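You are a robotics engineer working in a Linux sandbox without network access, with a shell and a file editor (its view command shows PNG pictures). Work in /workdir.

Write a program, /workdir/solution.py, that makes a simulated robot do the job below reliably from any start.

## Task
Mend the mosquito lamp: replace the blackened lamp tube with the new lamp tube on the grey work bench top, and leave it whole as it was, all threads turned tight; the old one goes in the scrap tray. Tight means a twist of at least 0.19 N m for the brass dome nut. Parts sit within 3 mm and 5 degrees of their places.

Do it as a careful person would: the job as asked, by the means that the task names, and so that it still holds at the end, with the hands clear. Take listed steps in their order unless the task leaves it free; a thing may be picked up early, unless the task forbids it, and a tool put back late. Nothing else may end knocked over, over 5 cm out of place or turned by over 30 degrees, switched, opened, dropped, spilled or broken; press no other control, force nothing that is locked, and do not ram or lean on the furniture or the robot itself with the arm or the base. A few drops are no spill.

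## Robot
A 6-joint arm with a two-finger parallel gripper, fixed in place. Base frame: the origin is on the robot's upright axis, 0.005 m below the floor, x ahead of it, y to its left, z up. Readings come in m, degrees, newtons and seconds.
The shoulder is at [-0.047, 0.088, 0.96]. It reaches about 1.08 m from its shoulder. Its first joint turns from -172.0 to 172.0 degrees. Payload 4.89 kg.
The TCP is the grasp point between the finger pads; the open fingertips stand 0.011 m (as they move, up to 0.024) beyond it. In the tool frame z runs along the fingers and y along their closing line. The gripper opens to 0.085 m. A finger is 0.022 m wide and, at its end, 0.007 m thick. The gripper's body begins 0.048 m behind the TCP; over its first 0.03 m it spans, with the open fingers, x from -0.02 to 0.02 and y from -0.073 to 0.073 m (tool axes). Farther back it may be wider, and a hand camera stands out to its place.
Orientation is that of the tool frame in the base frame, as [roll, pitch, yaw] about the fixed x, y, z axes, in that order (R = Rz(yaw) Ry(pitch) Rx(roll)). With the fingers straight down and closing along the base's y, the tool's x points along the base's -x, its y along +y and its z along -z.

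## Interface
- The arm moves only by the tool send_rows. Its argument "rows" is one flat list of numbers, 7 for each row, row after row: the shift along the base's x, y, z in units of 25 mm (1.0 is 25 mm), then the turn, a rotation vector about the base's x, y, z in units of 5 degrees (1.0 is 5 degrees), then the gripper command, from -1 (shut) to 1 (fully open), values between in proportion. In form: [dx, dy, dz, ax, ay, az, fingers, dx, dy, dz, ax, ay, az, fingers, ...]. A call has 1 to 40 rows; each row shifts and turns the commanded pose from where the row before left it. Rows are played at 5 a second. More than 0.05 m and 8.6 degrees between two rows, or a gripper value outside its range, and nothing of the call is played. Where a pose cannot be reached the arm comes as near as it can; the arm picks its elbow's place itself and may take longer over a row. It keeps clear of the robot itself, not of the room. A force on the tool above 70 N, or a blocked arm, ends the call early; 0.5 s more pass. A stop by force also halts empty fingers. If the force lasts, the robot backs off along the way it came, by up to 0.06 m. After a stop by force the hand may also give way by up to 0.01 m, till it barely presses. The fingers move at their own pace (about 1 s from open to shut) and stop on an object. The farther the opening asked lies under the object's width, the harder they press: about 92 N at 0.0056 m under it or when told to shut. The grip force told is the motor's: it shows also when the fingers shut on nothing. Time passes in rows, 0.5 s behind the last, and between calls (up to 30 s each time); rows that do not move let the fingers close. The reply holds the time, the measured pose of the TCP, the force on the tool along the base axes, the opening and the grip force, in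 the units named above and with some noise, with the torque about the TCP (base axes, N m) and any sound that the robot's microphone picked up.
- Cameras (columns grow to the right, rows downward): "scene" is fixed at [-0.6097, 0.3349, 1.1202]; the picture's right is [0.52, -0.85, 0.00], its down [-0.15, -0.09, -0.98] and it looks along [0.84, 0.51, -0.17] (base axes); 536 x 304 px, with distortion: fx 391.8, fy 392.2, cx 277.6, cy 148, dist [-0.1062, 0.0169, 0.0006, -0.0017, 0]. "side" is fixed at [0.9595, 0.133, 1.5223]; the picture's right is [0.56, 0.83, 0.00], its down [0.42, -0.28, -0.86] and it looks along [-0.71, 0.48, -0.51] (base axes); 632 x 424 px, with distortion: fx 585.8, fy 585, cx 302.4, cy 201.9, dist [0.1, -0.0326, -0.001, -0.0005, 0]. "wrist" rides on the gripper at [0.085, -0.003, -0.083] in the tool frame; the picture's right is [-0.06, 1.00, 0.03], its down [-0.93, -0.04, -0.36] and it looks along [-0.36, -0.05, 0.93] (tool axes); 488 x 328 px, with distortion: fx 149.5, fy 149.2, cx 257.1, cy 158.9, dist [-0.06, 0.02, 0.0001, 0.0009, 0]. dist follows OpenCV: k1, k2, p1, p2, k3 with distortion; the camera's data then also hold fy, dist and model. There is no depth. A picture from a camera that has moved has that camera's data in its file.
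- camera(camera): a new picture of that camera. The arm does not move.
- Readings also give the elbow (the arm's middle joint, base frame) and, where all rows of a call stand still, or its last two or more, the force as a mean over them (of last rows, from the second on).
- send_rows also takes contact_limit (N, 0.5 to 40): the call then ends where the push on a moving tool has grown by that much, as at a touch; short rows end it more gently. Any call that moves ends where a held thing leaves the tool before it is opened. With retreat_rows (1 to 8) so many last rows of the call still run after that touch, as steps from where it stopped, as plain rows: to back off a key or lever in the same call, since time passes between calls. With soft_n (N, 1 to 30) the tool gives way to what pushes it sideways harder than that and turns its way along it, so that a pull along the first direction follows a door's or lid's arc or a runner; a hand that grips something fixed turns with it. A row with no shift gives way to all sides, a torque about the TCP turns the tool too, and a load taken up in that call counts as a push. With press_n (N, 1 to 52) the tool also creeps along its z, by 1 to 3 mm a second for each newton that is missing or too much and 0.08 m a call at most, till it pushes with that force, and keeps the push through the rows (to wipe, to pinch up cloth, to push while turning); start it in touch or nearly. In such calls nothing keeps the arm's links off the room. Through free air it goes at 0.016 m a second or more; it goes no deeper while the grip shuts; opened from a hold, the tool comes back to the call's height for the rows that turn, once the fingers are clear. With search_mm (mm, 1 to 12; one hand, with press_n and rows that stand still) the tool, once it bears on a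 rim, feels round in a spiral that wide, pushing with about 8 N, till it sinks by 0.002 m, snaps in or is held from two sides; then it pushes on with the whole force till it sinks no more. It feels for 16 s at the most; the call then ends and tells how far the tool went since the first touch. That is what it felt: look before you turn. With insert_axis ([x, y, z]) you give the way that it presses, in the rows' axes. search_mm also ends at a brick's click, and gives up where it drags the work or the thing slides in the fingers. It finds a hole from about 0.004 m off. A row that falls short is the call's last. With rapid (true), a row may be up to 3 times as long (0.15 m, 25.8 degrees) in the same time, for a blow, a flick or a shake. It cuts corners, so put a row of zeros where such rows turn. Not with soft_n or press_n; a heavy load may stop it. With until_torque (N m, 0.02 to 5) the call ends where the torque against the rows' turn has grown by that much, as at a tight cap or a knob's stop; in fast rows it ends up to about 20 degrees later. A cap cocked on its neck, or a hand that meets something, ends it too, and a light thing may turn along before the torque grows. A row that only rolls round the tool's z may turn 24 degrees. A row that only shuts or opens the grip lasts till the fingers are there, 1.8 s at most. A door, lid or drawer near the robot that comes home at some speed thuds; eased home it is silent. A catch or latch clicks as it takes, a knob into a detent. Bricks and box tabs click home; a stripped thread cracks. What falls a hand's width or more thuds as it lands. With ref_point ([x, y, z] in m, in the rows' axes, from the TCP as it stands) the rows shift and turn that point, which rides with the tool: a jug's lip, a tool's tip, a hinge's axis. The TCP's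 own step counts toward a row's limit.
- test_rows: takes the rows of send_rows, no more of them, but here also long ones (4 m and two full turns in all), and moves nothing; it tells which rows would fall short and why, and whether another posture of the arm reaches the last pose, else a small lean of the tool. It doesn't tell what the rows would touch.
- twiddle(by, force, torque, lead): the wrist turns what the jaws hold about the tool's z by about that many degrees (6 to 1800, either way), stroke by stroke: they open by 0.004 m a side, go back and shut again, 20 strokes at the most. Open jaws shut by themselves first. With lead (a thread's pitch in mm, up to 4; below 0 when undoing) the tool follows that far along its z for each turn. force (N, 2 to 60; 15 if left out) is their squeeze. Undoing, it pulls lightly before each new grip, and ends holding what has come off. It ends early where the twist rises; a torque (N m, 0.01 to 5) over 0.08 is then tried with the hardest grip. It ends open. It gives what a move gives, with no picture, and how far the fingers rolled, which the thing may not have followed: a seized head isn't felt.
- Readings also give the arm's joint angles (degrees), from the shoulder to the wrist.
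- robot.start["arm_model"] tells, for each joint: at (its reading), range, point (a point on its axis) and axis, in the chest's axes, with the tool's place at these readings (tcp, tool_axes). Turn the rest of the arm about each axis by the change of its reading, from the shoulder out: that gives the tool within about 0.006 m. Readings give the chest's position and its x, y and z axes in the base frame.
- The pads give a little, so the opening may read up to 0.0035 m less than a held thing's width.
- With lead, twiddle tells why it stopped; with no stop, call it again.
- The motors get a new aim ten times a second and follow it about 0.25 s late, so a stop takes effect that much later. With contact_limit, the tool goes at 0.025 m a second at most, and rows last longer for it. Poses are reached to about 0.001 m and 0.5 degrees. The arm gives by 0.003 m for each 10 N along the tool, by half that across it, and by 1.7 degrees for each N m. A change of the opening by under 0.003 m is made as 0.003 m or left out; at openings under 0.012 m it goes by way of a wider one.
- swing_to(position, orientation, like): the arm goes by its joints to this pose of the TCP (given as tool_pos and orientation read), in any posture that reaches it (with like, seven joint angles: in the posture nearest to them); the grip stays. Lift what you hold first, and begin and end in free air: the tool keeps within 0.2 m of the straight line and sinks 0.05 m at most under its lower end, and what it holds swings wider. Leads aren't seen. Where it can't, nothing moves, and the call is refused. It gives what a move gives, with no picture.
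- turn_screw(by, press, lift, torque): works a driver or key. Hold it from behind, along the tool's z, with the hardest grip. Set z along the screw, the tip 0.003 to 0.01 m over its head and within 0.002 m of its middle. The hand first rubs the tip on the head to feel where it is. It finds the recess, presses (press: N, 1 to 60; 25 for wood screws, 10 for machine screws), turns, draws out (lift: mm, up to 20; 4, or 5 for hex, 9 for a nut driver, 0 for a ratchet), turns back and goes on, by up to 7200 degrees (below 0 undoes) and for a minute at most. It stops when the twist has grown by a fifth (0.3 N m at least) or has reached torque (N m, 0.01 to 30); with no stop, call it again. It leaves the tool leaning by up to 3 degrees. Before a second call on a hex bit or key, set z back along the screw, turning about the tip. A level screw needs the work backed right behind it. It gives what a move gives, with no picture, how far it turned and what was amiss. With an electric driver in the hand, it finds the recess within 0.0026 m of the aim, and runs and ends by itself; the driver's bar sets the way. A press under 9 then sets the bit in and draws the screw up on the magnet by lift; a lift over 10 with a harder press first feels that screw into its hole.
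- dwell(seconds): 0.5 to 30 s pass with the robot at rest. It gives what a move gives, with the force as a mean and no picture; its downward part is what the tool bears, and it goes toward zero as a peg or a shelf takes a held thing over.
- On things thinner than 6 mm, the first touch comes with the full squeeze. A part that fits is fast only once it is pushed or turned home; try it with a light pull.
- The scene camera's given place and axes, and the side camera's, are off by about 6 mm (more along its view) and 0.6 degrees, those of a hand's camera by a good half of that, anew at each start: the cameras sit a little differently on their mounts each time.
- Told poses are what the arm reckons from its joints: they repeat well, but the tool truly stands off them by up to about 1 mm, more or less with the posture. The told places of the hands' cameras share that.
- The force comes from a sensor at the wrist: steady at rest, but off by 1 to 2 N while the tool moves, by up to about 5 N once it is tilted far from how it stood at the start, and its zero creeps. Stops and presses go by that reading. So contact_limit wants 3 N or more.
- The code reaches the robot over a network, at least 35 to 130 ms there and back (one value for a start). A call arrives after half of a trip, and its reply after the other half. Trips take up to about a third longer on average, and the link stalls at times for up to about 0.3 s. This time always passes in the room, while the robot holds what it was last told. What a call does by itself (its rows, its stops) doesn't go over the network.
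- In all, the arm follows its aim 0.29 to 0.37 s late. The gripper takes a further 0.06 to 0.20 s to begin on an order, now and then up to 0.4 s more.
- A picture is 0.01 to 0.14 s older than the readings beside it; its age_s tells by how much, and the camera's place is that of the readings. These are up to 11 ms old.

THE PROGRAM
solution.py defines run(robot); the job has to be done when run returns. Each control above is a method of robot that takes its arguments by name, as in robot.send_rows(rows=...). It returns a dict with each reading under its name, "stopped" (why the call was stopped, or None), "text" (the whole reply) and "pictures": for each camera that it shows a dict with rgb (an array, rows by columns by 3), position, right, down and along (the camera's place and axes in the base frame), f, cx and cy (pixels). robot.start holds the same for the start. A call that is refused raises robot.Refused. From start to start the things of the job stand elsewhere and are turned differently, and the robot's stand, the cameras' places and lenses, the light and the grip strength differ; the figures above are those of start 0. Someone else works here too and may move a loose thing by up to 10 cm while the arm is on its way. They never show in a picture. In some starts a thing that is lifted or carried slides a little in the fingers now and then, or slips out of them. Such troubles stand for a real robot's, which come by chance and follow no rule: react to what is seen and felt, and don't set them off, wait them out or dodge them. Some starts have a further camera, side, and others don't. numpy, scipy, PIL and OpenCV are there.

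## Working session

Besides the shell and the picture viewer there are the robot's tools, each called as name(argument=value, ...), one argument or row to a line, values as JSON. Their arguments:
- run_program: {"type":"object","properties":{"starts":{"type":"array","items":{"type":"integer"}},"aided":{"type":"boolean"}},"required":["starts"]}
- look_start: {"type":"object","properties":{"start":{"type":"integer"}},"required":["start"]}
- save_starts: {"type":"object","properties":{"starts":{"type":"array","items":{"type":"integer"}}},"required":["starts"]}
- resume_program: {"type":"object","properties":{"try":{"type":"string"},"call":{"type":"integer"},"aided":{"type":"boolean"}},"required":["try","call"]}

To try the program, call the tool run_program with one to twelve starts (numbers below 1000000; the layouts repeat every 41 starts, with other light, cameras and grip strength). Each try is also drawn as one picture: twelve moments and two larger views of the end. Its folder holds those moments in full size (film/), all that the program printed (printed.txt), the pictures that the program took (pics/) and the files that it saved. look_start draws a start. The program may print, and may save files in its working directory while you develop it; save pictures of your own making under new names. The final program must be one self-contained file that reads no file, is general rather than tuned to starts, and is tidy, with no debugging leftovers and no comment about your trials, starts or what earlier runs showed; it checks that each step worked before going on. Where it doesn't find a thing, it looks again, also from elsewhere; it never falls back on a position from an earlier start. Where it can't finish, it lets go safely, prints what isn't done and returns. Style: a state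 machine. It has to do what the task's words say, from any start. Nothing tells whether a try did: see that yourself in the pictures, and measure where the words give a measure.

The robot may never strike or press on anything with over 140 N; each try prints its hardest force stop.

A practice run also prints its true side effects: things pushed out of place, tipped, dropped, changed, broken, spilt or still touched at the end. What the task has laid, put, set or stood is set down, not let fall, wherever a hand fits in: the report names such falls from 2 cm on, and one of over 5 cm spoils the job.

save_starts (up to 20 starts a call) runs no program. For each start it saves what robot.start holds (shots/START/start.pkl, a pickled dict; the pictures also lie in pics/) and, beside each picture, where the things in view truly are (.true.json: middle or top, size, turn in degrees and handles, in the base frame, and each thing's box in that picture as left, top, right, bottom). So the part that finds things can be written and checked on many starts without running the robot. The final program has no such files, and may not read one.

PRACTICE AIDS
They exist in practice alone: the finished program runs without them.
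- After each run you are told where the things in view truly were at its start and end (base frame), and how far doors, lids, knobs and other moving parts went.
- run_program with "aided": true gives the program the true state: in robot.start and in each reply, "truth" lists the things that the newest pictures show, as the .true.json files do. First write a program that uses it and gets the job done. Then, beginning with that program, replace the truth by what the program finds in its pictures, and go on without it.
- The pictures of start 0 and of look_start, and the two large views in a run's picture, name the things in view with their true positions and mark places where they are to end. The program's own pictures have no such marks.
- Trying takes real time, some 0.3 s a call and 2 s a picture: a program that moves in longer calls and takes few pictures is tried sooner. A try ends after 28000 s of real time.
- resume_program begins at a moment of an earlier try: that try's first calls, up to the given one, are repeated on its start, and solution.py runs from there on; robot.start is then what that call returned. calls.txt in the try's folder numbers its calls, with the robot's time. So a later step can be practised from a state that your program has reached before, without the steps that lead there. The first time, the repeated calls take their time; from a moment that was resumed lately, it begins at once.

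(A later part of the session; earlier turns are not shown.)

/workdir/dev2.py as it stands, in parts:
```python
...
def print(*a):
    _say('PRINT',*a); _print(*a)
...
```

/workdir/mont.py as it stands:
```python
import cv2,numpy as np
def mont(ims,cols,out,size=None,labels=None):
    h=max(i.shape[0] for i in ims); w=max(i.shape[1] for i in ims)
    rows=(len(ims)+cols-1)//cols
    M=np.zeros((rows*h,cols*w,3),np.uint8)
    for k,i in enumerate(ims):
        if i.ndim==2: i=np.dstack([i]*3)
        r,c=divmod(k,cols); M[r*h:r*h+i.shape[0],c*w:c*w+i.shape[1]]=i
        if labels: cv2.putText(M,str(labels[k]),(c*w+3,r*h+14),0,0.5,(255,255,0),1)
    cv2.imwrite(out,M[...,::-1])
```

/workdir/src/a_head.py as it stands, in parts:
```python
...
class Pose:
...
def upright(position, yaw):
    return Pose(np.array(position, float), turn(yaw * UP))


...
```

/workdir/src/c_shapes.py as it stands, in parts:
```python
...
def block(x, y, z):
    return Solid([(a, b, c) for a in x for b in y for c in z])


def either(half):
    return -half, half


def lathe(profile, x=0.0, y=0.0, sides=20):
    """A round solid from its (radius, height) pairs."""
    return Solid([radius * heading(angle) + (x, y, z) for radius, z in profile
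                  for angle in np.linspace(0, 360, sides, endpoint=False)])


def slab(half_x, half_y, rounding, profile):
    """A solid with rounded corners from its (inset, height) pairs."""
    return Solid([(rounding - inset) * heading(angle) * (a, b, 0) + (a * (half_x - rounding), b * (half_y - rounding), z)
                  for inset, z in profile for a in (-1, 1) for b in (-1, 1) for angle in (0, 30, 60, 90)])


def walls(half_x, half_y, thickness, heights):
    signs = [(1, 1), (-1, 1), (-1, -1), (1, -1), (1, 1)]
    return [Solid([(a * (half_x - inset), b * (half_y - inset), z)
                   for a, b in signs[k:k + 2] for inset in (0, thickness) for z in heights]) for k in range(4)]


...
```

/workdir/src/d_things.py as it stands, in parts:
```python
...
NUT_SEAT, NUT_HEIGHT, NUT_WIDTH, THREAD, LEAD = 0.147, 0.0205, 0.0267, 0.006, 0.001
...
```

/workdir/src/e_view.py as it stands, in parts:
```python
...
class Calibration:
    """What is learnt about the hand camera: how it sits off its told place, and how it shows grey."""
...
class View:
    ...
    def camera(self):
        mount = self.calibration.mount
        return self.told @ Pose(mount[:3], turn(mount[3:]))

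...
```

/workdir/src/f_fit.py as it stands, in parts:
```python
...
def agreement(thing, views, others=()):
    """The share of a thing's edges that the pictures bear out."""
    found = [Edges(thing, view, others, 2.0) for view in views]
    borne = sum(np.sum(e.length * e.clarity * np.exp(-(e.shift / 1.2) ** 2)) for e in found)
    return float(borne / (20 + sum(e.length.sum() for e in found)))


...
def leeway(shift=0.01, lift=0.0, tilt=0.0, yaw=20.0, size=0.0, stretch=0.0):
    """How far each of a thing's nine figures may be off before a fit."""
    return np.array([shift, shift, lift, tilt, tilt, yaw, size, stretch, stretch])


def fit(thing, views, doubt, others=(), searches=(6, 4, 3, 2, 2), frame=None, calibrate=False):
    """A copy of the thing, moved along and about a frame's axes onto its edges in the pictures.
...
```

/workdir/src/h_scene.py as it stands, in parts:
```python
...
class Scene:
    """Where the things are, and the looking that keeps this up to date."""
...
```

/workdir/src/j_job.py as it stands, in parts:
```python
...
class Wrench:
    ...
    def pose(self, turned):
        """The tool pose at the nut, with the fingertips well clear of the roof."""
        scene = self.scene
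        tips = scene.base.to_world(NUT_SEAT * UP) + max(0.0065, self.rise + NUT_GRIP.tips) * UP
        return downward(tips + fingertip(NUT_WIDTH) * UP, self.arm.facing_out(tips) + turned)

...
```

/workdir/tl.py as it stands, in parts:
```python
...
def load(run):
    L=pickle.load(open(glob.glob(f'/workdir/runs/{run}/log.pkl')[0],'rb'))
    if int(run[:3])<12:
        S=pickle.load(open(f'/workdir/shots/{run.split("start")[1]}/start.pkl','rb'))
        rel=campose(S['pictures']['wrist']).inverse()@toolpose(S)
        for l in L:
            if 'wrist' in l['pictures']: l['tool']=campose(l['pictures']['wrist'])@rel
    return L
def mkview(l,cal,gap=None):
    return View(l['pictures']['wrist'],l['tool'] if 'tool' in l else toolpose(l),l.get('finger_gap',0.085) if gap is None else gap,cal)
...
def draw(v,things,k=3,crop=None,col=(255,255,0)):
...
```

```bash
cd /workdir && cat > d.sh <<'EOF'
#!/bin/sh
# d.sh RUN [grep -v pattern]
cut -c1-190 runs/$1/dev.txt | sed 's/the force on the tool changed by as much as was.*//; s/stopped in row/r/' | grep -v "${2:-XXXX}"
EOF
chmod +x d.sh; ./d.sh 012_start7; ./d.sh 012_start5 'stop r\|touch' | head -90
```

```text
   0.0 #0 STATE find_lamp
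  32.8 #18   found 0.32/0.74@0 0.26/0.71@11 0.26/0.73@5 0.24/0.74@7 ERR[-33.0 -9.0 -2.2] yaw -1.2 tilt 0.0/0
  32.8 #18 STATE measure_lamp
  54.0 #26   lamp ERR[-33.0 -9.0 -2.2] yaw -1.2 tilt 0.0/0 scale 0.980 [0.0 0.0 0.0] [0.0 0.0 0.0]
  54.0 #26 STATE find_lamp
  90.0 #44   found 0.59/0.74@0 0.33/0.63@1 0.32/0.65@1 0.32/0.74@41 ERR[1.1 -2.1 -1.6] yaw -0.1 tilt 0.0/0
  90.0 #44 STATE measure_lamp
 119.3 #54   confirm lamp base pic 26 0.66/0.57@0 d [-0.3 0.4] -0.1 ERR[-0.5 0.4 -2.0] yaw -0.3 tilt 0.0/0
 122.3 #56       stop r 13: 
 125.7 #56     touch True None
 126.9 #57   lamp ERR[-0.2 0.0 0.2] yaw -0.1 tilt 0.0/0 scale 1.001 [2.9 4.0 -0.9] [0.2 -0.2 0.4]
 126.9 #57 STATE survey_bench
 135.2 #61   recognise scrap tray pic 28 2 0.87/0.92@0 ERR[0.9 0.5 -0.2] yaw 0.4 tilt 0.0/0
 144.6 #65   recognise new tube pic 30 2 0.63/0.62@0 0.47/0.48@5 0.36/0.52@3 ERR[-0.2 0.6 0.5] yaw 0.9 tilt 0.0/0
 144.6 #65 STATE remove_nut
 149.6 #67   confirm lamp base pic 31 0.65/0.54@0 d [-0.5 0.5] 0.1 ERR[-0.7 0.5 0.2] yaw 0.0 tilt 0.0/0
 279.2 #133     comes_off False
 298.2 #143     comes_off False
 317.3 #153     comes_off True
 325.6 #159       stop r 3: 
 326.9 #159 PRINT remove_nut: the arm was r 3: 
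 326.9 #159 STATE recover
 331.7 #162   study dome nut pic 32 0.62 0.45 0.37 0.32 ERR[-0.2 -0.2 -0.4] yaw 0.0 tilt 0.4/0 SLID [3.0 -0.0 -5.2] [0.0 0.8 0.0] -> ERR[-2.0 -2.4 4.7] yaw 0.0 tilt 1.2/0
 331.7 #163       stop r 5: 
 333.5 #163 PRINT remove_nut: the arm was r 5: 
 333.5 #163 STATE recover
 337.0 #166   study dome nut pic 33 0.65 0.60 0.42 0.55 ERR[-0.8 -3.0 5.0] yaw 0.0 tilt 0.1/2 SLID [1.5 0.2 -1.8] [-0.0 0.3 -0.0] -> ERR[-1.1 -4.4 6.8] yaw 0.0 tilt 0.2/2
 337.0 #167       stop r 5: 
 338.7 #167 PRINT remove_nut: the arm was r 5: 
 338.7 #167 STATE recover
 341.7 #170   study dome nut pic 34 0.67 0.65 0.47 0.66 ERR[-0.7 -4.3 6.8] yaw 0.0 tilt 0.4/3 
 341.7 #171       stop r 4: 
 343.4 #171 PRINT remove_nut: the arm was r 4: 
 343.4 #171 STATE recover
 346.3 #174   study dome nut pic 35 0.69 0.66 0.32 0.67 ERR[-1.3 -4.6 6.9] yaw 0.0 tilt 0.2/2 
 346.3 #175       stop r 5: 
 348.1 #175 PRINT remove_nut: the arm was r 5: 
 348.1 #175 STATE recover
 351.0 #178   study dome nut pic 36 0.69 0.66 0.45 0.68 ERR[-1.3 -3.9 7.1] yaw 0.0 tilt 0.4/3 
 351.0 #179       stop r 5: 
 352.8 #179 PRINT remove_nut: the arm was r 5: 
 352.8 #179 STATE give_up
 356.5 #181 PRINT Not done: blackened tube in the scrap tray; new tube fitted; lamp built up and nut tight
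 356.5 #183 END [('p base', [0.168, 0.723, 0.839], 25.0, 12), ('p tube', [0.058, 0.835, 0.794], -34.0, 0), ('p tube', [0.15, 0.714, 0.823], 25.0, 12), ('p cage', [0.169, 0.723, 0.834], 25.0,
   0.0 #0 STATE find_lamp
  28.7 #18   found 0.66/0.72@0 0.40/0.72@6 0.34/0.49@218 0.31/0.43@213 ERR[2.2 -0.5 0.7] yaw -1.9 tilt 0.0/0
  28.7 #18 STATE measure_lamp
  55.3 #28   confirm lamp base pic 13 0.74/0.73@0 d [-0.2 0.5] -0.0 ERR[0.8 1.2 1.2] yaw -0.1 tilt 0.0/0
  63.6 #31   lamp ERR[1.0 0.7 0.1] yaw -0.1 tilt 0.0/0 scale 1.002 [1.1 -0.2 1.1] [0.2 0.0 0.2]
  63.6 #31 STATE survey_bench
  71.8 #35   recognise scrap tray pic 15 2 0.89/0.85@0 ERR[1.7 -0.8 -0.5] yaw -0.0 tilt 0.0/0
  82.0 #39   recognise new tube pic 17 2 0.72/0.73@0 0.45/0.63@5 0.45/0.59@2 ERR[1.1 1.1 0.4] yaw -1.2 tilt 0.0/0
  82.0 #39 STATE remove_nut
  86.0 #41   confirm lamp base pic 18 0.71/0.65@0 d [-0.2 0.4] 0.2 ERR[0.7 1.2 0.1] yaw 0.1 tilt 0.0/0
 203.3 #102     comes_off False
 221.0 #112     comes_off False
 239.1 #122     comes_off False
 257.2 #132     comes_off True
 271.4 #141   wrench undo None rise 6.0 axis 0.4 0.5 0.2 0.1 0.1 0.0 0.1 0.1 0.2 0.2 0.1 0.1 0.1 0.1 0.2 0.2 0.1 0.2 0.1 0.1 0.3 [ 0.1  0.2 -0.4] 19.0 ERR[0.8 0.5 0.1] yaw -0.1 tilt 0.0/0
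 274.2 #143   study dome nut pic 19 0.58 0.44 0.24 0.25 ERR[0.7 0.3 0.7] yaw 0.0 tilt 0.2/0 SLID [3.3 -0.0 -4.4] [0.0 0.3 0.0] -> ERR[-0.3 -2.8 5.1] yaw 0.0 tilt 0.4/0
 291.9 #148   confirm dome nut pic 20 0.52/0.49@0 d [1.5 1.8] 0.0 ERR[1.2 -0.4 0.6] yaw 0.0 tilt 0.0/0
 291.9 #148 STATE remove_roof
 296.4 #151   confirm lamp base pic 21 0.70/0.91@0 d [-0.5 0.6] -0.0 ERR[0.3 1.1 0.1] yaw -0.1 tilt 0.0/0
 307.1 #157   close roof gap-w -0.0 18.4 [ 0.33 -0.67  0.55] j6 -19
 313.8 #160   study roof pic 22 0.79 0.79 0.78 0.72 ERR[0.7 0.5 0.3] yaw 0.2 tilt 0.1/0 
 332.1 #165   confirm roof pic 23 0.79/0.99@0 d [-0.2 -0.4] 0.1 ERR[0.3 0.3 -0.0] yaw 0.3 tilt 0.0/0
 332.1 #165 STATE remove_cage
 338.4 #168   confirm lamp base pic 24 0.70/0.64@0 d [-0.1 0.2] 0.1 ERR[0.7 0.7 0.1] yaw -0.0 tilt 0.0/0
 347.4 #171   close cage gap-w 0.3 18.1 [ 1.01 -0.05  1.2 ] j6 72
 355.4 #174   study cage pic 25 0.77 0.65 0.65 0.71 ERR[1.1 0.8 0.2] yaw -0.2 tilt 0.1/0 
 373.0 #179   confirm cage pic 26 0.66/0.80@0 d [-0.1 -0.1] -0.3 ERR[1.1 1.0 0.1] yaw -0.6 tilt 0.0/0
 373.0 #179 STATE tell_tubes_apart
 378.7 #183   confirm lamp base pic 28 0.71/0.45@0 d [0.2 -0.3] -1.3 ERR[1.1 0.1 0.1] yaw -1.4 tilt 0.0/0
 378.7 #183     soot 0.14
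 378.7 #183     soot 0.04
 378.7 #183     soot 1.52
 378.7 #183     soot 0.57
 378.7 #183 STATE scrap_old_tube
 385.8 #187   recognise scrap tray pic 30 2 0.91/0.86@0 0.19/0.18@103 ERR[1.3 -1.0 -0.5] yaw -0.1 tilt 0.0/0
 392.0 #190   confirm lamp base pic 31 0.76/0.22@0 d [-0.1 0.2] 0.0 ERR[0.8 0.7 0.1] yaw -0.1 tilt 0.0/0
 400.9 #193   close blackened tube gap-w 0.6 18.3 [ 0.84 -0.7   1.18] j6 69
 408.9 #196   study blackened tube pic 32 0.70 0.70 0.62 0.69 ERR[0.3 0.5 1.2] yaw -0.1 tilt 25.2/25 
 408.9 #196   confirm scrap tray pic 32 0.76/0.91@0 d [0.7 0.9] 0.0 ERR[2.0 -0.1 -0.5] yaw -0.1 tilt 0.0/0
 433.4 #202 STATE fit_new_tube
 442.6 #206   recognise new tube pic 34 2 0.74/0.72@0 0.49/0.72@2 0.47/0.61@2 0.42/0.61@5 ERR[1.2 1.0 0.4] yaw -1.2 tilt 0.0/0
 450.4 #209   confirm new tube pic 35 0.75/0.90@0 d [-0.4 -0.3] 0.7 ERR[0.8 0.7 0.4] yaw -0.5 tilt 0.0/0
 459.0 #212   close new tube gap-w 0.6 18.5 [ 0.38 -0.14 -0.04] j6 13
 468.1 #215   study new tube pic 36 0.76 0.75 0.67 0.74 ERR[-0.0 0.4 0.8] yaw -0.5 tilt 0.1/0 
 468.1 #215   confirm lamp base pic 36 0.81/0.25@0 d [1.4 0.6] 0.1 ERR[2.3 1.1 0.1] yaw -0.0 tilt 0.0/0
 475.3 #217   study new tube pic 37 0.70 0.62 0.55 0.70 ERR[0.1 0.6 1.0] yaw -0.5 tilt 0.1/0 
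 489.4 #225   confirm new tube pic 38 0.67/0.79@0 d [0.0 0.6] 0.7 ERR[1.0 0.8 1.4] yaw -0.4 tilt 0.0/0
 489.4 #225 STATE fit_cage
 497.6 #229   recognise cage pic 40 2 0.69/0.77@0 0.33/0.46@63 0.32/0.59@127 0.25/0.30@173 ERR[0.8 0.9 0.1] yaw -0.1 tilt 0.0/0
 505.0 #232   confirm cage pic 41 0.70/0.81@0 d [0.3 0.2] -0.5 ERR[1.1 1.1 0.1] yaw -0.6 tilt 0.0/0
 516.1 #237   close cage gap-w 0.3 19.0 [-0.26  0.07 -0.15] j6 0
 524.2 #240   study cage pic 42 0.75 0.75 0.57 0.63 ERR[1.1 0.4 1.1] yaw -0.1 tilt 0.1/0 SLID [-0.5 0.2 1.9] [0.1 -0.3 -0.0] -> ERR[1.4 0.6 -0.8] yaw -0.1 tilt 0.2/0
 524.2 #240   confirm lamp base pic 42 0.75/0.35@0 d [-0.8 0.6] 0.1 ERR[0.0 1.1 0.1] yaw -0.0 tilt 0.0/0
 531.4 #242   study cage pic 43 0.71 0.71 0.60 0.71 ERR[0.9 1.0 -1.4] yaw -0.1 tilt 0.3/1 
 545.7 #250   confirm cage pic 44 0.72/0.94@0 d [-0.2 1.4] -0.7 ERR[0.7 0.8 0.7] yaw -0.8 tilt 0.0/0
 545.7 #250 STATE fit_roof
 553.2 #254   recognise roof pic 46 2 0.77/0.92@0 0.32/0.39@219 ERR[-0.1 1.0 -0.0] yaw 0.1 tilt 0.0/0
 563.6 #257   confirm roof pic 47 0.67/0.99@0 d [-0.1 -0.6] -0.4 ERR[-0.2 0.4 -0.0] yaw -0.3 tilt 0.0/0
 574.3 #263   close roof gap-w -0.0 19.1 [ 0.84 -0.66  0.06] j6 11
 582.0 #266   study roof pic 48 0.72 0.72 0.72 0.60 ERR[0.4 0.2 0.7] yaw -0.3 tilt 0.2/0 SLID [-1.5 0.3 1.0] [-0.2 -0.2 -0.6] -> ERR[0.7 1.7 -0.3] yaw 0.2 tilt 0.5/0
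 582.0 #266   confirm lamp base pic 48 0.73/0.45@0 d [0.3 0.6] 0.1 ERR[1.2 1.1 0.1] yaw -0.0 tilt 0.0/0
 584.5 #268   study roof pic 49 0.67 0.67 0.67 0.67 ERR[0.8 1.6 -0.6] yaw -0.2 tilt 0.2/0 
 598.0 #273   confirm roof pic 50 0.67/0.97@0 d [-0.2 -0.2] -0.5 ERR[0.6 1.2 0.4] yaw -0.6 tilt 0.0/0
 598.0 #273 STATE fit_nut
 605.3 #277   recognise dome nut pic 52 2 0.59/0.48@0 0.59/0.48@0 0.35/0.16@162 0.24/0.87@159 ERR[1.5 0.6 0.6] yaw 0.0 tilt 0.0/0
 615.8 #280   confirm dome nut pic 53 0.56/0.98@0 d [-0.1 0.8] 0.0 ERR[1.4 1.4 0.6] yaw 0.0 tilt 0.0/0
 627.3 #286   close dome nut gap-w -0.0 18.8 [ 0.27 -0.58  0.96] j6 -9
 634.6 #289   study dome nut pic 54 0.58 0.44 0.30 0.27 ERR[0.9 1.2 0.4] yaw 0.0 tilt 0.1/0 SLID [3.0 0.0 -4.7] [-0.0 0.4 -0.0] -> ERR[-1.3 -0.7 5.0] yaw 0.0 tilt 0.4/0
 634.6 #289   confirm lamp base pic 54 0.75/0.97@0 d [0.0 0.5] 0.1 ERR[0.9 1.0 0.1] yaw -0.0 tilt 0.0/0
 636.8 #291   study dome nut pic 55 0.69 0.64 0.34 0.52 ERR[-1.4 -0.9 4.7] yaw 0.0 tilt 0.2/1 SLID [2.0 0.1 -1.6] [-0.0 -0.0 -0.0] -> ERR[-3.0 -2.1 6.3] yaw 0.0 tilt 0.2/1
 741.8 #381 PRINT fit_nut: the dome nut did not go into its seat
 741.8 #381 STATE recover
 745.9 #384   study dome nut pic 56 0.72 0.70 0.35 0.66 ERR[-1.4 -3.1 6.7] yaw 0.0 tilt 0.3/1 
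 763.2 #389   confirm dome nut pic 57 0.42/0.56@0 d [2.7 0.4] 0.0 ERR[0.9 -2.5 0.6] yaw 0.0 tilt 0.0/0
 770.9 #393   recognise lamp base pic 59 2 0.72/0.96@0 0.23/0.64@130 0.22/0.90@20 0.20/0.66@146 ERR[0.9 0.8 0.1] yaw -1.0 tilt 0.0/0
 770.9 #393 STATE fit_nut
 778.5 #397   recognise dome nut pic 61 2 0.58/0.51@0 0.28/0.48@140 0.23/0.00@184 0.23/0.90@159 ERR[0.7 0.9 0.6] yaw 0.0 tilt 0.0/0
 788.6 #400 PRINT fit_nut: the dome nut is not where it was
 788.6 #400 STATE recover
 802.2 #407   recognise lamp base pic 64 2 0.72/0.97@0 0.24/0.92@5 0.21/0.67@136 0.20/0.64@152 ERR[1.0 0.8 0.1] yaw -0.9 tilt 0.0/0
 802.2 #407 STATE fit_nut
 809.9 #411   recognise dome nut pic 66 2 0.54/0.48@0 0.32/0.46@212 0.23/0.89@153 0.16/0.00@213 ERR[3.5 -2.6 0.6] yaw 0.0 tilt 0.0/0
 816.7 #415   recognise dome nut pic 68 2 0.56/0.50@0 0.56/0.50@0 0.45/0.83@147 0.38/0.73@182 ERR[2.2 -0.2 0.6] yaw 0.0 tilt 0.0/0
 827.0 #418   confirm dome nut pic 69 0.51/0.98@0 d [-0.8 1.5] 0.0 ERR[1.4 1.3 0.6] yaw 0.0 tilt 0.0/0
 838.5 #424   close dome nut gap-w -0.0 18.4 [ 1.04 -0.1   0.67] j6 -2
 846.0 #427   study dome nut pic 70 0.35 0.41 0.49 0.26 ERR[1.5 1.2 0.8] yaw 0.0 tilt 0.0/0 SLID [-3.4 0.1 8.7] [-0.1 -1.5 -0.0] -> ERR[4.0 3.2 -8.0] yaw 0.0 tilt 1.5/0
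 846.0 #427   confirm lamp base pic 70 0.76/0.97@0 d [-0.1 0.8] 0.6 ERR[0.9 1.6 0.1] yaw -0.3 tilt 0.0/0
 847.8 #429   study dome nut pic 71 0.44 0.46 0.18 0.43 ERR[3.6 3.0 -8.4] yaw 0.0 tilt 0.3/1 
 856.6 #434 PRINT fit_nut: the dome nut is not where it was
 856.6 #434 STATE recover
```

View /workdir/runs/012_start7/film.png

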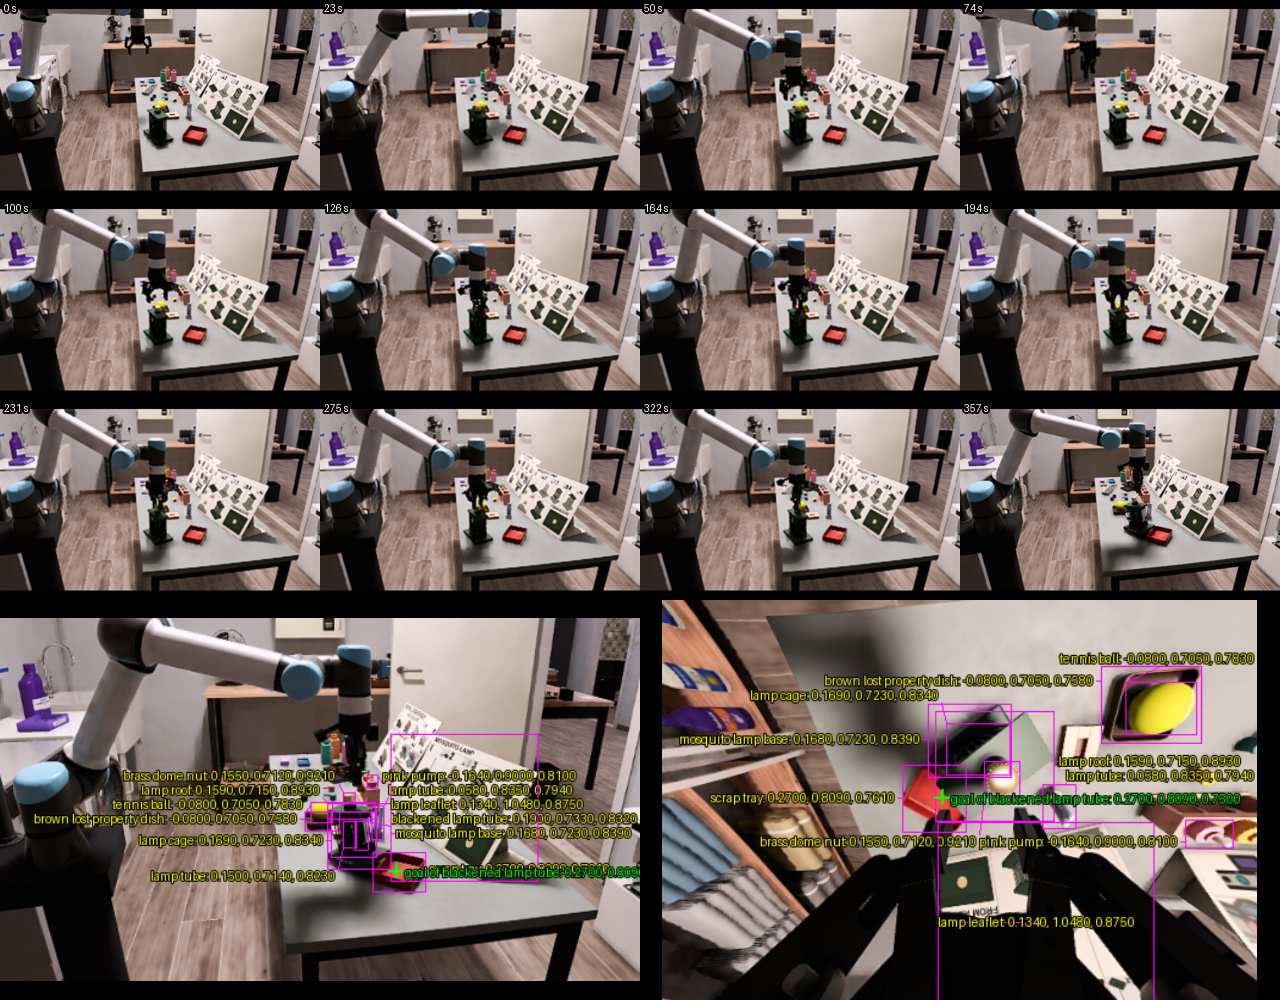

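```bash
cd /workdir && cat tl.py show.py
```

```text
import pickle,glob,time,sys
from mont import mont
for f in sorted(glob.glob('/workdir/src/*.py')): exec(compile(open(f).read(),f,'exec'))
np.set_printoptions(precision=3,suppress=True,linewidth=170)
def toolpose(l): return Pose(np.array(l['tool_pos']),Rotation.from_euler('xyz',l['orientation'],degrees=True).as_matrix())
def campose(p): return Pose(np.array(p['position']),Rotation.from_matrix(np.column_stack([p['right'],p['down'],p['along']])).as_matrix())
def load(run):
    L=pickle.load(open(glob.glob(f'/workdir/runs/{run}/log.pkl')[0],'rb'))
    if int(run[:3])<12:
        S=pickle.load(open(f'/workdir/shots/{run.split("start")[1]}/start.pkl','rb'))
        rel=campose(S['pictures']['wrist']).inverse()@toolpose(S)
        for l in L:
            if 'wrist' in l['pictures']: l['tool']=campose(l['pictures']['wrist'])@rel
    return L
def mkview(l,cal,gap=None):
    return View(l['pictures']['wrist'],l['tool'] if 'tool' in l else toolpose(l),l.get('finger_gap',0.085) if gap is None else gap,cal)
WHOLE_LAMP=[Solid(so.corners+h*UP) for S,h in ((BASE,0),(CAGE,BASE_TOP),(ROOF,ROOF_SEAT),(NUT,NUT_SEAT)) for so in S]
SH={'mosquito lamp base':(BASE,'green'),'lamp cage':(CAGE,'dark'),'lamp roof':(ROOF,'green'),'brass dome nut':(NUT,'brass'),'lamp tube':(TUBE,'violet'),'blackened lamp tube':(TUBE,'violet'),'scrap tray':(TRAY,'red')}
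def truths(L):
    out=[]
    for l in L:
        for t in l['truth']:
            if t['name'] in SH and 'centre' in t and not any(o['name']==t['name'] and np.linalg.norm(np.array(o['centre'])-t['centre'])<0.003 for o in out): out.append(t)
    return out
def tthing(t,s=1.0):
    return Thing(t['name'],*SH[t['name']],upright([*t['centre'][:2],t['foot_top_z'][0]],t['yaw']),np.ones(3)*s)
def draw(v,things,k=3,crop=None,col=(255,255,0)):
    im=cv2.resize(v.rgb.astype(np.uint8),None,fx=k,fy=k,interpolation=cv2.INTER_CUBIC)
    eye=v.camera.p
    for th in things:
        for so in th.solids:
            P,_,w=so.edges(th.to_own(eye)); P=th.to_world(P)
            if not len(P): continue
            h=np.any([o.hides(eye,P,-0.0004) for o in things],axis=0)
            for u in v.pixels(P[~h]):
                if np.abs(u).max()<2000: cv2.circle(im,tuple(((u+0.5)*k-0.5).round().astype(int).tolist()),1 if k>2 else 0,col,-1)
    if crop is not None:
        c=np.clip((v.pixels(crop[0])+0.5)*k,0,np.array(im.shape[1::-1])-1)
        im=cv2.getRectSubPix(im,(int(crop[1]*k),int(crop[2]*k)),tuple(c.round().tolist()))
    return im
def calibrated(s):
    L=load(f'007_start{s}'); cal=Calibration(); V=[mkview(l,cal) for l in L]; T=truths(L)
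    m,p,yaw,sc=pickle.load(open('/workdir/cal.pkl','rb'))[s]
    b=[t for t in T if t['name']=='mosquito lamp base'][0]
    dz=b['foot_top_z'][0]-p[2]; cal.mount=m.copy(); cal.mount[:3]+=V[5].told.R.T@(dz*UP)
    lamp=Thing('lamp',WHOLE_LAMP,'green',upright(p+dz*UP,yaw),np.ones(3)*(sc+0.003))
    tube=tthing([t for t in T if t['name']=='lamp tube' and span(np.array(t['centre'])-p)>0.06][0],sc+0.006)
    tr=[t for l in L for t in l['truth'] if t['name']=='scrap tray' and 'top' in t][0]
    tray=Thing('tray',TRAY,'red',upright(flat(tr['top'])+lamp.pose.p[2]*UP,tr['yaw']),np.array([(tr['size'][0]+0.01)/0.13,(tr['size'][1]+0.01)/0.089,1]))
    return V,cal,lamp,tube,tray
def mapim(B,c,k=3):
    n=131; h=np.zeros((n,n)); ij=lambda P:tuple(np.clip(((P-c)[:,:2]/0.008).round().astype(int)+65,0,n-1).T)
    np.maximum.at(h,ij(B.clutter),B.clutter[:,2]-c[2]+0.008)
    im=cv2.applyColorMap((h*900).clip(0,255).astype(np.uint8),cv2.COLORMAP_JET)[...,::-1].copy(); im[h==0]=120; im[ij(B.spots)]=255
    return cv2.resize(im.transpose(1,0,2)[:,::-1],None,fx=k,fy=k,interpolation=0)
import pickle,cv2,sys,glob
from mont import *
L=pickle.load(open(glob.glob(f'runs/{sys.argv[1]}*/log.pkl')[0],'rb'))
idx=eval(sys.argv[2]) if len(sys.argv)>2 else range(len(L))
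crop=eval(sys.argv[3]) if len(sys.argv)>3 else (130,30,390,270)
sc=float(sys.argv[4]) if len(sys.argv)>4 else 1.6
ims=[];lab=[]
for i in idx:
    l=L[i]
    if 'wrist' in l['pictures']:
        ims.append(cv2.resize(l['pictures']['wrist']['rgb'][crop[1]:crop[3],crop[0]:crop[2]],None,fx=sc,fy=sc,interpolation=cv2.INTER_CUBIC)); lab.append(i)
mont(ims,max(1,min(len(ims),int(1700//ims[0].shape[1]))),'v/a.png',labels=lab)
```

```bash
cd /workdir && cat >> tl.py <<'EOF'
NAMES={'lamp base':'mosquito lamp base','cage':'lamp cage','roof':'lamp roof','dome nut':'brass dome nut','new tube':'lamp tube','sound tube':'lamp tube','blackened tube':'blackened lamp tube','scrap tray':'scrap tray'}
def view(l): return mkview(l,Calibration(l['mount'].copy(),l['grey'].copy()))
def beliefs(l):
    S=Scene(None); out={}
    for t in S.parts+[S.tray]:
        if t.name in l['belief']:
            p,R,size,m=l['belief'][t.name]; t.pose=Pose(p,R); t.size=size; out[t.name]=t
    return out
def truth_of(l,th):
    T=[t for t in l.get('truth',[]) if t['name']==NAMES[th.name] and 'centre' in t]
    return min(T,key=lambda t:np.linalg.norm(np.array(t['centre'])-th.middle)) if T else None
EOF
cat > ov.py <<'EOF'
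# ov.py "RUN:idx,idx RUN:idx" [thing|-] [w h k] [nodraw]
from tl import *
ims=[];lab=[]
name=sys.argv[2] if len(sys.argv)>2 else '-'
w,h,k=map(float,sys.argv[3:6]) if len(sys.argv)>5 else (100,100,4)
for spec in sys.argv[1].split():
    run,idx=spec.split(':'); L=load(run)
    for i in eval('['+idx+']'):
        l=L[i]; v=view(l); B=beliefs(l)
        ims.append(draw(v,[] if len(sys.argv)>6 else list(B.values()),k,None if name=='-' else (B[name].middle,w,h),col=(0,255,255))); lab.append(run.split('start')[1]+':%d'%i)
mont(ims,max(1,min(len(ims),int(1650//ims[0].shape[1]))),'v/a.png',labels=lab)
EOF
python ov.py "012_start4:19,54,53,52 012_start5:19,54,53,52" "dome nut" 66 66 6
```

```text
(no output)
```

View /workdir/v/a.png

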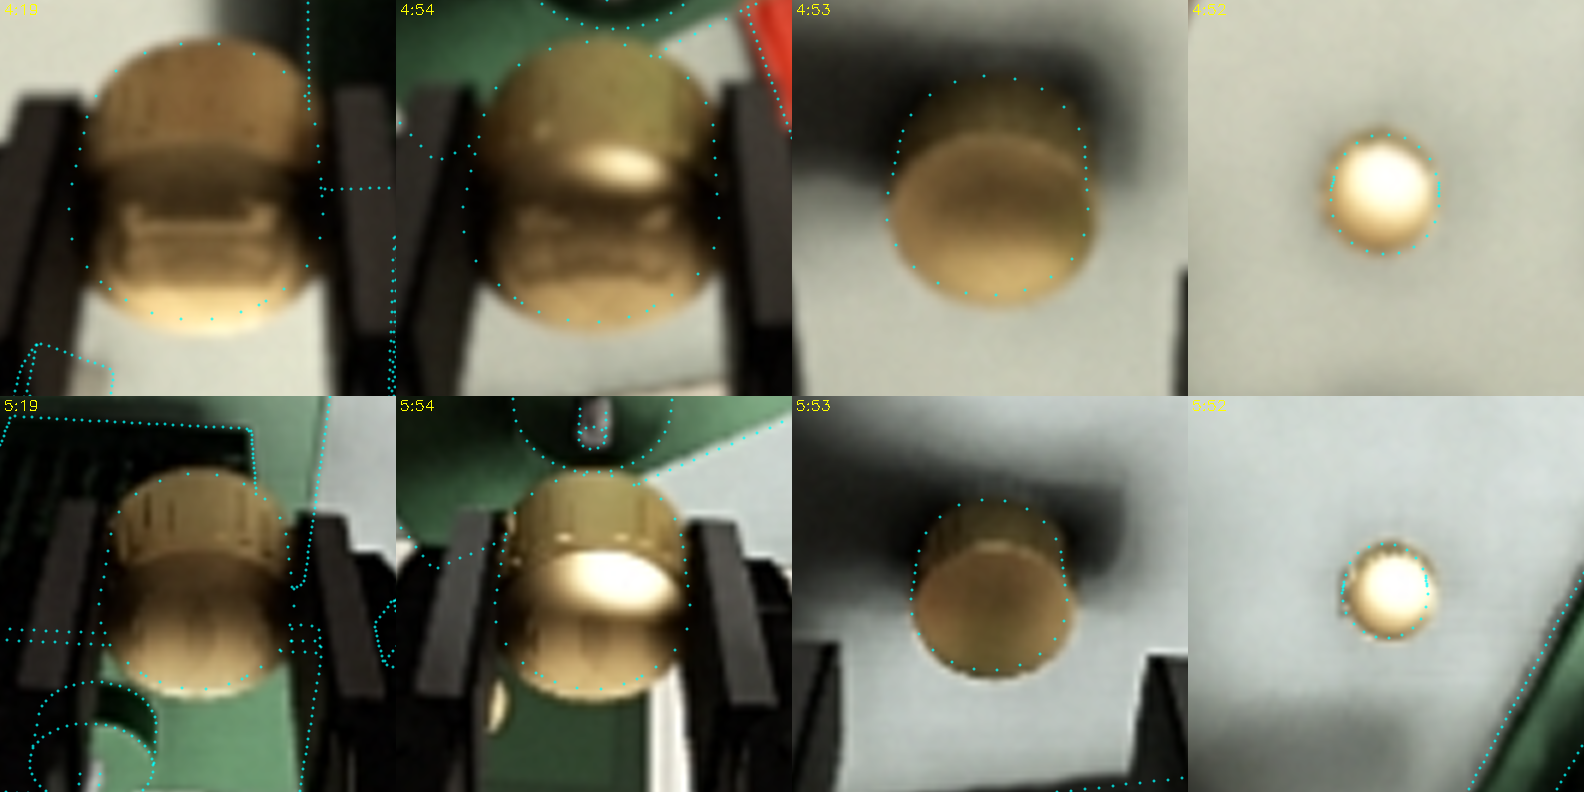

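```bash
cd /workdir && cat > t10.py <<'EOF'
from tl import *
D=[]
for s in (4,5,10):
    L=load(f'012_start{s}')
    for i,l in enumerate(L):
        if 'wrist' not in l['pictures'] or i<15: continue
        B=beliefs(l); n=B['dome nut']; t=truth_of(l,n)
        if t is None: continue
        v=view(l)
        if np.linalg.norm(v.camera.p-t['centre'])>0.2: continue
        if not D: print(t)
        n.pose=upright([*t['centre'][:2],(t['foot_top_z'][0]+t['centre'][2]-0.01025*n.size[0])/2],0)
        D.append((v,n,[b for b in B.values() if b is not n]))
print(len(D))
for dr in (0,0.0003,0.0006):
  for h1 in (0.0155,0.0165,0.0175):
    R=NUT_WIDTH/2+dr; H=NUT_HEIGHT
    so=[lathe([(R,0),(R,h1),(0.7*R,h1+0.51*(H-h1)),(0.3*R,h1+0.91*(H-h1))])]
    a=[];d=[]
    for v,n,o in D:
        m=replace(n,solids=so); f=fit(m,[v],leeway(shift=0.002,yaw=0),o,searches=(3,2)); a.append(agreement(f,[v],o)); d.append((f.pose.p-m.pose.p)@v.hand.pose.R)
    print(dr,h1,np.mean(a).round(3),np.min(a).round(2),np.mean(d,0)*1e3,np.std(d,0)*1e3)
EOF
python t10.py; ./d.sh 012_start10 'stop r\|touch' | grep -v "confirm\|recognise" | head -60
```

```text
{'name': 'brass dome nut', 'centre': [0.284, 0.589, 0.893], 'size': [0.028, 0.028, 0.021], 'yaw': -131.0, 'tilt': 0, 'foot_top_z': [0.883, 0.904]}
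40
0 0.0155 0.4 0.0 [-0.016  0.179 -0.001] [0.74  0.383 0.003]
0 0.0165 0.461 0.0 [-0.184  0.143 -0.   ] [0.748 0.365 0.003]
0 0.0175 0.57 0.0 [-0.242  0.196 -0.   ] [0.821 0.398 0.004]
0.0003 0.0155 0.442 0.0 [-0.318  0.195  0.   ] [0.719 0.364 0.004]
0.0003 0.0165 0.551 0.0 [-0.414  0.184  0.   ] [0.72  0.366 0.004]
0.0003 0.0175 0.592 0.0 [-0.264  0.206 -0.   ] [0.825 0.366 0.004]
0.0006 0.0155 0.513 0.0 [-0.654  0.195  0.001] [0.703 0.385 0.006]
0.0006 0.0165 0.61 0.0 [-0.572  0.216  0.001] [0.755 0.387 0.005]
0.0006 0.0175 0.564 0.0 [-0.309  0.187  0.   ] [0.756 0.352 0.004]
   0.0 #0 STATE find_lamp
  29.9 #18   found 0.68/0.71@0 0.28/0.54@303 0.27/0.59@14 0.25/0.51@305 ERR[4.5 0.7 -0.5] yaw -0.3 tilt 0.0/0
  29.9 #18 STATE measure_lamp
  66.0 #31   lamp ERR[-0.3 0.4 0.1] yaw -0.3 tilt 0.0/0 scale 0.943 [3.4 0.2 -0.2] [0.1 0.2 0.0]
  66.0 #31 STATE survey_bench
  84.7 #39 STATE remove_nut
 206.3 #103     comes_off False
 223.7 #113     comes_off True
 234.0 #119   wrench undo None rise 6.0 axis 0.2 0.1 0.2 0.1 0.1 0.2 0.0 0.2 0.0 0.1 0.0 0.2 0.1 0.2 0.1 0.2 0.2 [ 0.  -0.6 -0.4] 18.5 ERR[-0.6 -0.2 0.1] yaw -0.3 tilt 0.0/0
 237.0 #121   study dome nut pic 19 0.56 0.43 0.12 0.41 ERR[0.2 0.4 1.1] yaw 0.0 tilt 0.1/0 SLID [2.5 -0.0 -3.8] [0.0 0.4 -0.0] -> ERR[-1.0 -1.7 4.9] yaw 0.0 tilt 0.5/0
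 254.4 #126 STATE remove_roof
 269.9 #135   close roof gap-w 0.1 19.1 [ 0.18 -0.48  0.53] j6 -30
 276.9 #138   study roof pic 22 0.80 0.80 0.80 0.74 ERR[0.2 0.4 0.4] yaw 0.1 tilt 0.0/0 
 294.9 #143 STATE remove_cage
 312.6 #152   close cage gap-w 0.1 23.1 [ 0.24 -0.34 -0.1 ] j6 60
 320.3 #155   study cage pic 25 0.74 0.66 0.57 0.67 ERR[-0.4 -0.1 0.3] yaw -0.1 tilt 0.2/0 
 337.7 #160 STATE tell_tubes_apart
 343.4 #164     soot 1.44
 343.4 #164     soot 0.28
 343.4 #164     soot 0.17
 343.4 #164     soot 0.14
 343.4 #164 STATE scrap_old_tube
 364.9 #174   close blackened tube gap-w 0.3 18.5 [ 0.13 -0.83 -0.05] j6 58
 372.5 #177   study blackened tube pic 32 0.56 0.54 0.45 0.58 ERR[-1.3 0.7 1.1] yaw -0.2 tilt 25.1/25 
 396.2 #183 STATE fit_new_tube
 422.7 #194   close new tube gap-w 0.3 18.8 [ 0.   -1.34  0.24] j6 -0
 432.2 #197   study new tube pic 36 0.67 0.66 0.58 0.66 ERR[-0.9 0.2 0.8] yaw 0.0 tilt 0.3/0 
 439.3 #199   study new tube pic 37 0.62 0.57 0.47 0.62 ERR[-0.7 0.4 -0.1] yaw 0.0 tilt 0.3/0 
 450.7 #205 STATE fit_cage
 475.1 #216   close cage gap-w 0.1 23.8 [ 0.08 -1.08  0.28] j6 2
 482.8 #219   study cage pic 42 0.71 0.71 0.56 0.65 ERR[0.4 0.9 0.1] yaw -0.4 tilt 0.3/0 
 489.9 #221   study cage pic 43 0.66 0.66 0.55 0.52 ERR[-0.1 -0.1 0.6] yaw -0.4 tilt 0.3/0 SLID [-0.8 0.3 2.1] [-0.0 -0.5 -0.1] -> ERR[0.1 0.2 -1.4] yaw -0.3 tilt 0.7/0
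 503.6 #229 STATE fit_roof
 531.3 #242   close roof gap-w 0.1 19.4 [-0.02 -1.02  0.05] j6 6
 539.2 #245   study roof pic 48 0.54 0.54 0.53 0.43 ERR[-0.2 -0.9 0.6] yaw -0.1 tilt 0.1/0 SLID [-0.9 0.1 1.2] [-0.4 -0.2 1.5] -> ERR[-0.6 -0.1 -0.6] yaw -1.6 tilt 0.6/0
 541.7 #247   study roof pic 49 0.67 0.67 0.36 0.58 ERR[0.0 0.5 -0.8] yaw -1.6 tilt 0.2/1 
 558.3 #255 STATE fit_nut
 585.9 #268   close dome nut gap-w 0.0 18.7 [ 0.06 -0.79 -0.36] j6 27
 593.0 #271   study dome nut pic 54 0.53 0.41 0.26 0.34 ERR[0.1 2.1 0.4] yaw 0.0 tilt 0.2/0 SLID [3.6 -0.1 -2.9] [0.0 0.3 -0.0] -> ERR[-0.4 -1.5 3.3] yaw 0.0 tilt 0.4/0
 595.5 #273   study dome nut pic 55 0.64 0.52 0.26 0.43 ERR[-0.2 -1.2 3.2] yaw 0.0 tilt 0.1/0 SLID [2.5 -0.0 -2.8] [0.0 0.3 0.0] -> ERR[-0.6 -3.6 6.0] yaw 0.0 tilt 0.3/0
 688.0 #357 PRINT fit_nut: the dome nut did not go into its seat
 688.0 #357 STATE recover
 692.1 #360   study dome nut pic 56 0.69 0.66 0.17 0.67 ERR[-0.8 -4.0 6.5] yaw 0.0 tilt 0.4/0 
 700.3 #361 PRINT fit_nut: the arm was r 36: 
 700.3 #361 STATE recover
 704.6 #364   study dome nut pic 57 0.68 0.65 0.13 0.64 ERR[-0.7 -4.0 5.7] yaw 0.0 tilt 0.5/0 
 712.7 #365 PRINT fit_nut: the arm was r 36: 
 712.7 #365 STATE recover
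 717.0 #368   study dome nut pic 58 0.68 0.65 0.15 0.65 ERR[-0.7 -4.0 5.5] yaw 0.0 tilt 0.1/0 
 725.3 #369 PRINT fit_nut: the arm was r 36: 
 725.3 #369 STATE recover
 729.5 #372   study dome nut pic 59 0.68 0.64 0.14 0.65 ERR[-0.1 -4.0 6.0] yaw 0.0 tilt 0.5/1 
 737.6 #373 PRINT fit_nut: the arm was r 36: 
 737.6 #373 STATE recover
 741.9 #376   study dome nut pic 60 0.68 0.66 0.14 0.66 ERR[0.1 -3.9 5.9] yaw 0.0 tilt 0.3/0 
 750.1 #377 PRINT fit_nut: the arm was r 36: 
 750.1 #377 STATE give_up
 755.2 #379 PRINT Not done: blackened tube in the scrap tray; new tube fitted; lamp built up and nut tight
 755.2 #381 END [('p base', [0.033, 0.7, 0.809], 20.0, 0), ('p tube', [0.052, 0.707, 0.797], -160.0, 0), ('p tube', [0.012, 0.693, 0.797], 20.0, 0), ('p cage', [0.032, 0.7, 0.804], 20.0, 0),
```

```bash
cd /workdir && cat > t11.py <<'EOF'
from tl import *
def data(name,runs,maxd=0.22,n=36):
    D=[]
    for r in runs:
        L=load(r)
        for i,l in enumerate(L):
            if 'wrist' not in l['pictures'] or l['tag'] in('find_lamp','measure_lamp'): continue
            B=beliefs(l)
            if name not in B: continue
            m=B[name]; t=truth_of(l,m)
            if t is None or t['tilt']>1: continue
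            v=view(l)
            if np.linalg.norm(v.camera.p-t['centre'])>maxd: continue
            if not D: print(t,m.size)
            m.pose=upright([*t['centre'][:2],t['foot_top_z'][0]],t['yaw'])
            o=[b for b in B.values() if b is not m and np.linalg.norm(b.middle-m.middle)<0.15]
            if agreement(m,[v],o)>0.15: D.append((v,m,o))
    return D[::max(1,len(D)//n)]
MK={
'dome nut':(lambda R,h,H:[lathe([(R,0),(R,h),(0.7*R,h+0.51*(H-h)),(0.3*R,h+0.91*(H-h))])],[0.0138,0.017,0.0205]),
'cage':(lambda x,y,t,h:walls(x,y,t,(0,h)),[0.043,0.0264,0.0035,0.1095]),
'roof':(lambda x,y,p0,p1,R,b,li:[block(either(x),either(y),(p0,p1)),lathe([(R,p1),(R,b)]),*(block((s*li,s*x),either(y),(0,p0)) for s in(-1,1))],[0.0565,0.0285,0.0058,0.0098,0.0156,0.0233,0.0445]),
'new tube':(lambda fx,fy,ft,r,w,L:[block(either(fx),either(fy),(0,ft)),*(lathe([(r,ft),(r,L-0.0052),(r-0.00085,L-0.0025),(0.002,L)],y=s*(w-r),sides=14) for s in(-1,1))],[0.008,0.0155,0.024,0.00585,0.01235,0.096]),
'lamp base':(lambda x,y,t,bx,by,bt,r,rt:[slab(x,y,0.005,[(0.002,0),(0,0.003),(0,t-0.003),(0.002,t)]),block(either(bx),either(by),(t,bt)),lathe([(r,bt),(r,rt)],sides=10)],[0.0705,0.049,0.0195,0.038,0.022,0.033,0.0025,0.1593]),
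}
for name in sys.argv[2:]:
    D=data(name,sys.argv[1].split(),0.35 if name=='lamp base' else 0.25); mk,P=MK[name]; P=np.array(P)
    for rnd in range(3):
        so=mk(*P)
        F=[(v,fit(replace(m,solids=so),[v],leeway(shift=0.0007,lift=0.0002,yaw=0.5),o,searches=(3,2)),o) for v,m,o in D]
        def sc(P):
            so=mk(*P); return np.mean([agreement(replace(f,solids=so),[v],o) for v,f,o in F])
        b=sc(P)
        if rnd==0: print(name,len(D),'start',round(b,3))
        for k in range(len(P)):
            for d in (0.0003,-0.0003):
                while True:
                    Q=P.copy(); Q[k]+=d; q=sc(Q)
                    if q>b+0.0005: P,b=Q,q
                    else: break
        print(name,round(b,3),P*1e3,np.mean([(f.pose.p-m.pose.p)@v.hand.pose.R for (v,m,o),(_,f,_) in zip(D,F)],0)*1e3,flush=True)
EOF
R="012_start4 012_start5 012_start10"; export OMP_NUM_THREADS=1; (time python t11.py "$R" "dome nut" cage "lamp base" > v/o1.txt &  python t11.py "$R" roof "new tube" > v/o2.txt; wait); cat v/o1.txt v/o2.txt
```

```text
{'name': 'brass dome nut', 'centre': [0.284, 0.589, 0.893], 'size': [0.028, 0.028, 0.021], 'yaw': -131.0, 'tilt': 0, 'foot_top_z': [0.883, 0.904]} [1.007 1.007 1.007]
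{'name': 'brass dome nut', 'centre': [0.284, 0.589, 0.893], 'size': [0.028, 0.028, 0.021], 'yaw': -131.0, 'tilt': 0, 'foot_top_z': [0.883, 0.904]} [1.007 1.007 1.007]
dome nut 38 start 0.657
dome nut 0.657 [13.8 17.  20.5] [-0.217  0.127 -0.011]
dome nut 0.657 [13.8 17.  20.5] [-0.217  0.127 -0.011]
dome nut 0.657 [13.8 17.  20.5] [-0.217  0.127 -0.011]
{'name': 'lamp cage', 'centre': [0.284, 0.589, 0.809], 'size': [0.087, 0.053, 0.111], 'yaw': -16.0, 'tilt': 0, 'foot_top_z': [0.754, 0.865]} [1.007 1.007 1.007]
cage 38 start 0.585
cage 0.606 [ 43.   26.4   2.6 109.2] [-0.268  0.011  0.021]
cage 0.615 [ 43.   26.4   2.6 109.2] [-0.333  0.027  0.026]
cage 0.615 [ 43.   26.4   2.6 109.2] [-0.333  0.027  0.026]
{'name': 'mosquito lamp base', 'centre': [0.284, 0.589, 0.815], 'size': [0.142, 0.099, 0.161], 'yaw': -16.0, 'tilt': 0, 'foot_top_z': [0.734, 0.895]} [1.007 1.007 1.007]
lamp base 43 start 0.66
lamp base 0.68 [ 70.2  48.7  19.2  38.6  22.6  33.    2.5 159. ] [-0.144 -0.056  0.017]
lamp base 0.686 [ 69.9  48.7  19.2  38.6  22.9  33.    2.5 159. ] [-0.19  -0.041  0.007]
lamp base 0.689 [ 69.9  48.7  19.2  38.6  22.9  33.    2.5 159. ] [-0.166 -0.005  0.004]
{'name': 'lamp roof', 'centre': [0.284, 0.589, 0.871], 'size': [0.115, 0.057, 0.024], 'yaw': -16.0, 'tilt': 0, 'foot_top_z': [0.859, 0.883]} [1.007 1.007 1.007]
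roof 39 start 0.655
roof 0.712 [56.5 27.9  8.5  9.8 15.6 23.3 44.5] [-0.468  0.232  0.026]
roof 0.747 [56.5 27.9  8.8  9.5 15.6 23.6 44.5] [-0.34   0.18  -0.013]
roof 0.749 [56.5 27.9  8.8  9.5 15.6 23.6 44.5] [-0.33   0.171 -0.034]
{'name': 'lamp tube', 'centre': [0.483, 0.686, 0.783], 'size': [0.016, 0.032, 0.097], 'yaw': -137.0, 'tilt': 0, 'foot_top_z': [0.734, 0.831]} [1.007 1.007 1.007]
new tube 21 start 0.61
new tube 0.621 [ 8.   15.8  24.3   5.85 12.65 96.6 ] [-0.377  0.112 -0.016]
new tube 0.623 [ 7.7  15.8  24.9   5.85 12.65 96.6 ] [-0.312  0.103 -0.009]
new tube 0.623 [ 7.7  15.8  24.9   5.85 12.65 96.9 ] [-0.257  0.09  -0.008]
real	0m15.569s
user	0m15.015s
sys	0m0.474s
```

```bash
cd /workdir && python ov.py "012_start5:22,25,36,37,38,43" - 0 0 1.65 && python - <<'EOF'
import cv2
im=cv2.imread('/workdir/v/a.png'); print(im.shape)
EOF
```

```text
(1623, 1610, 3)
```

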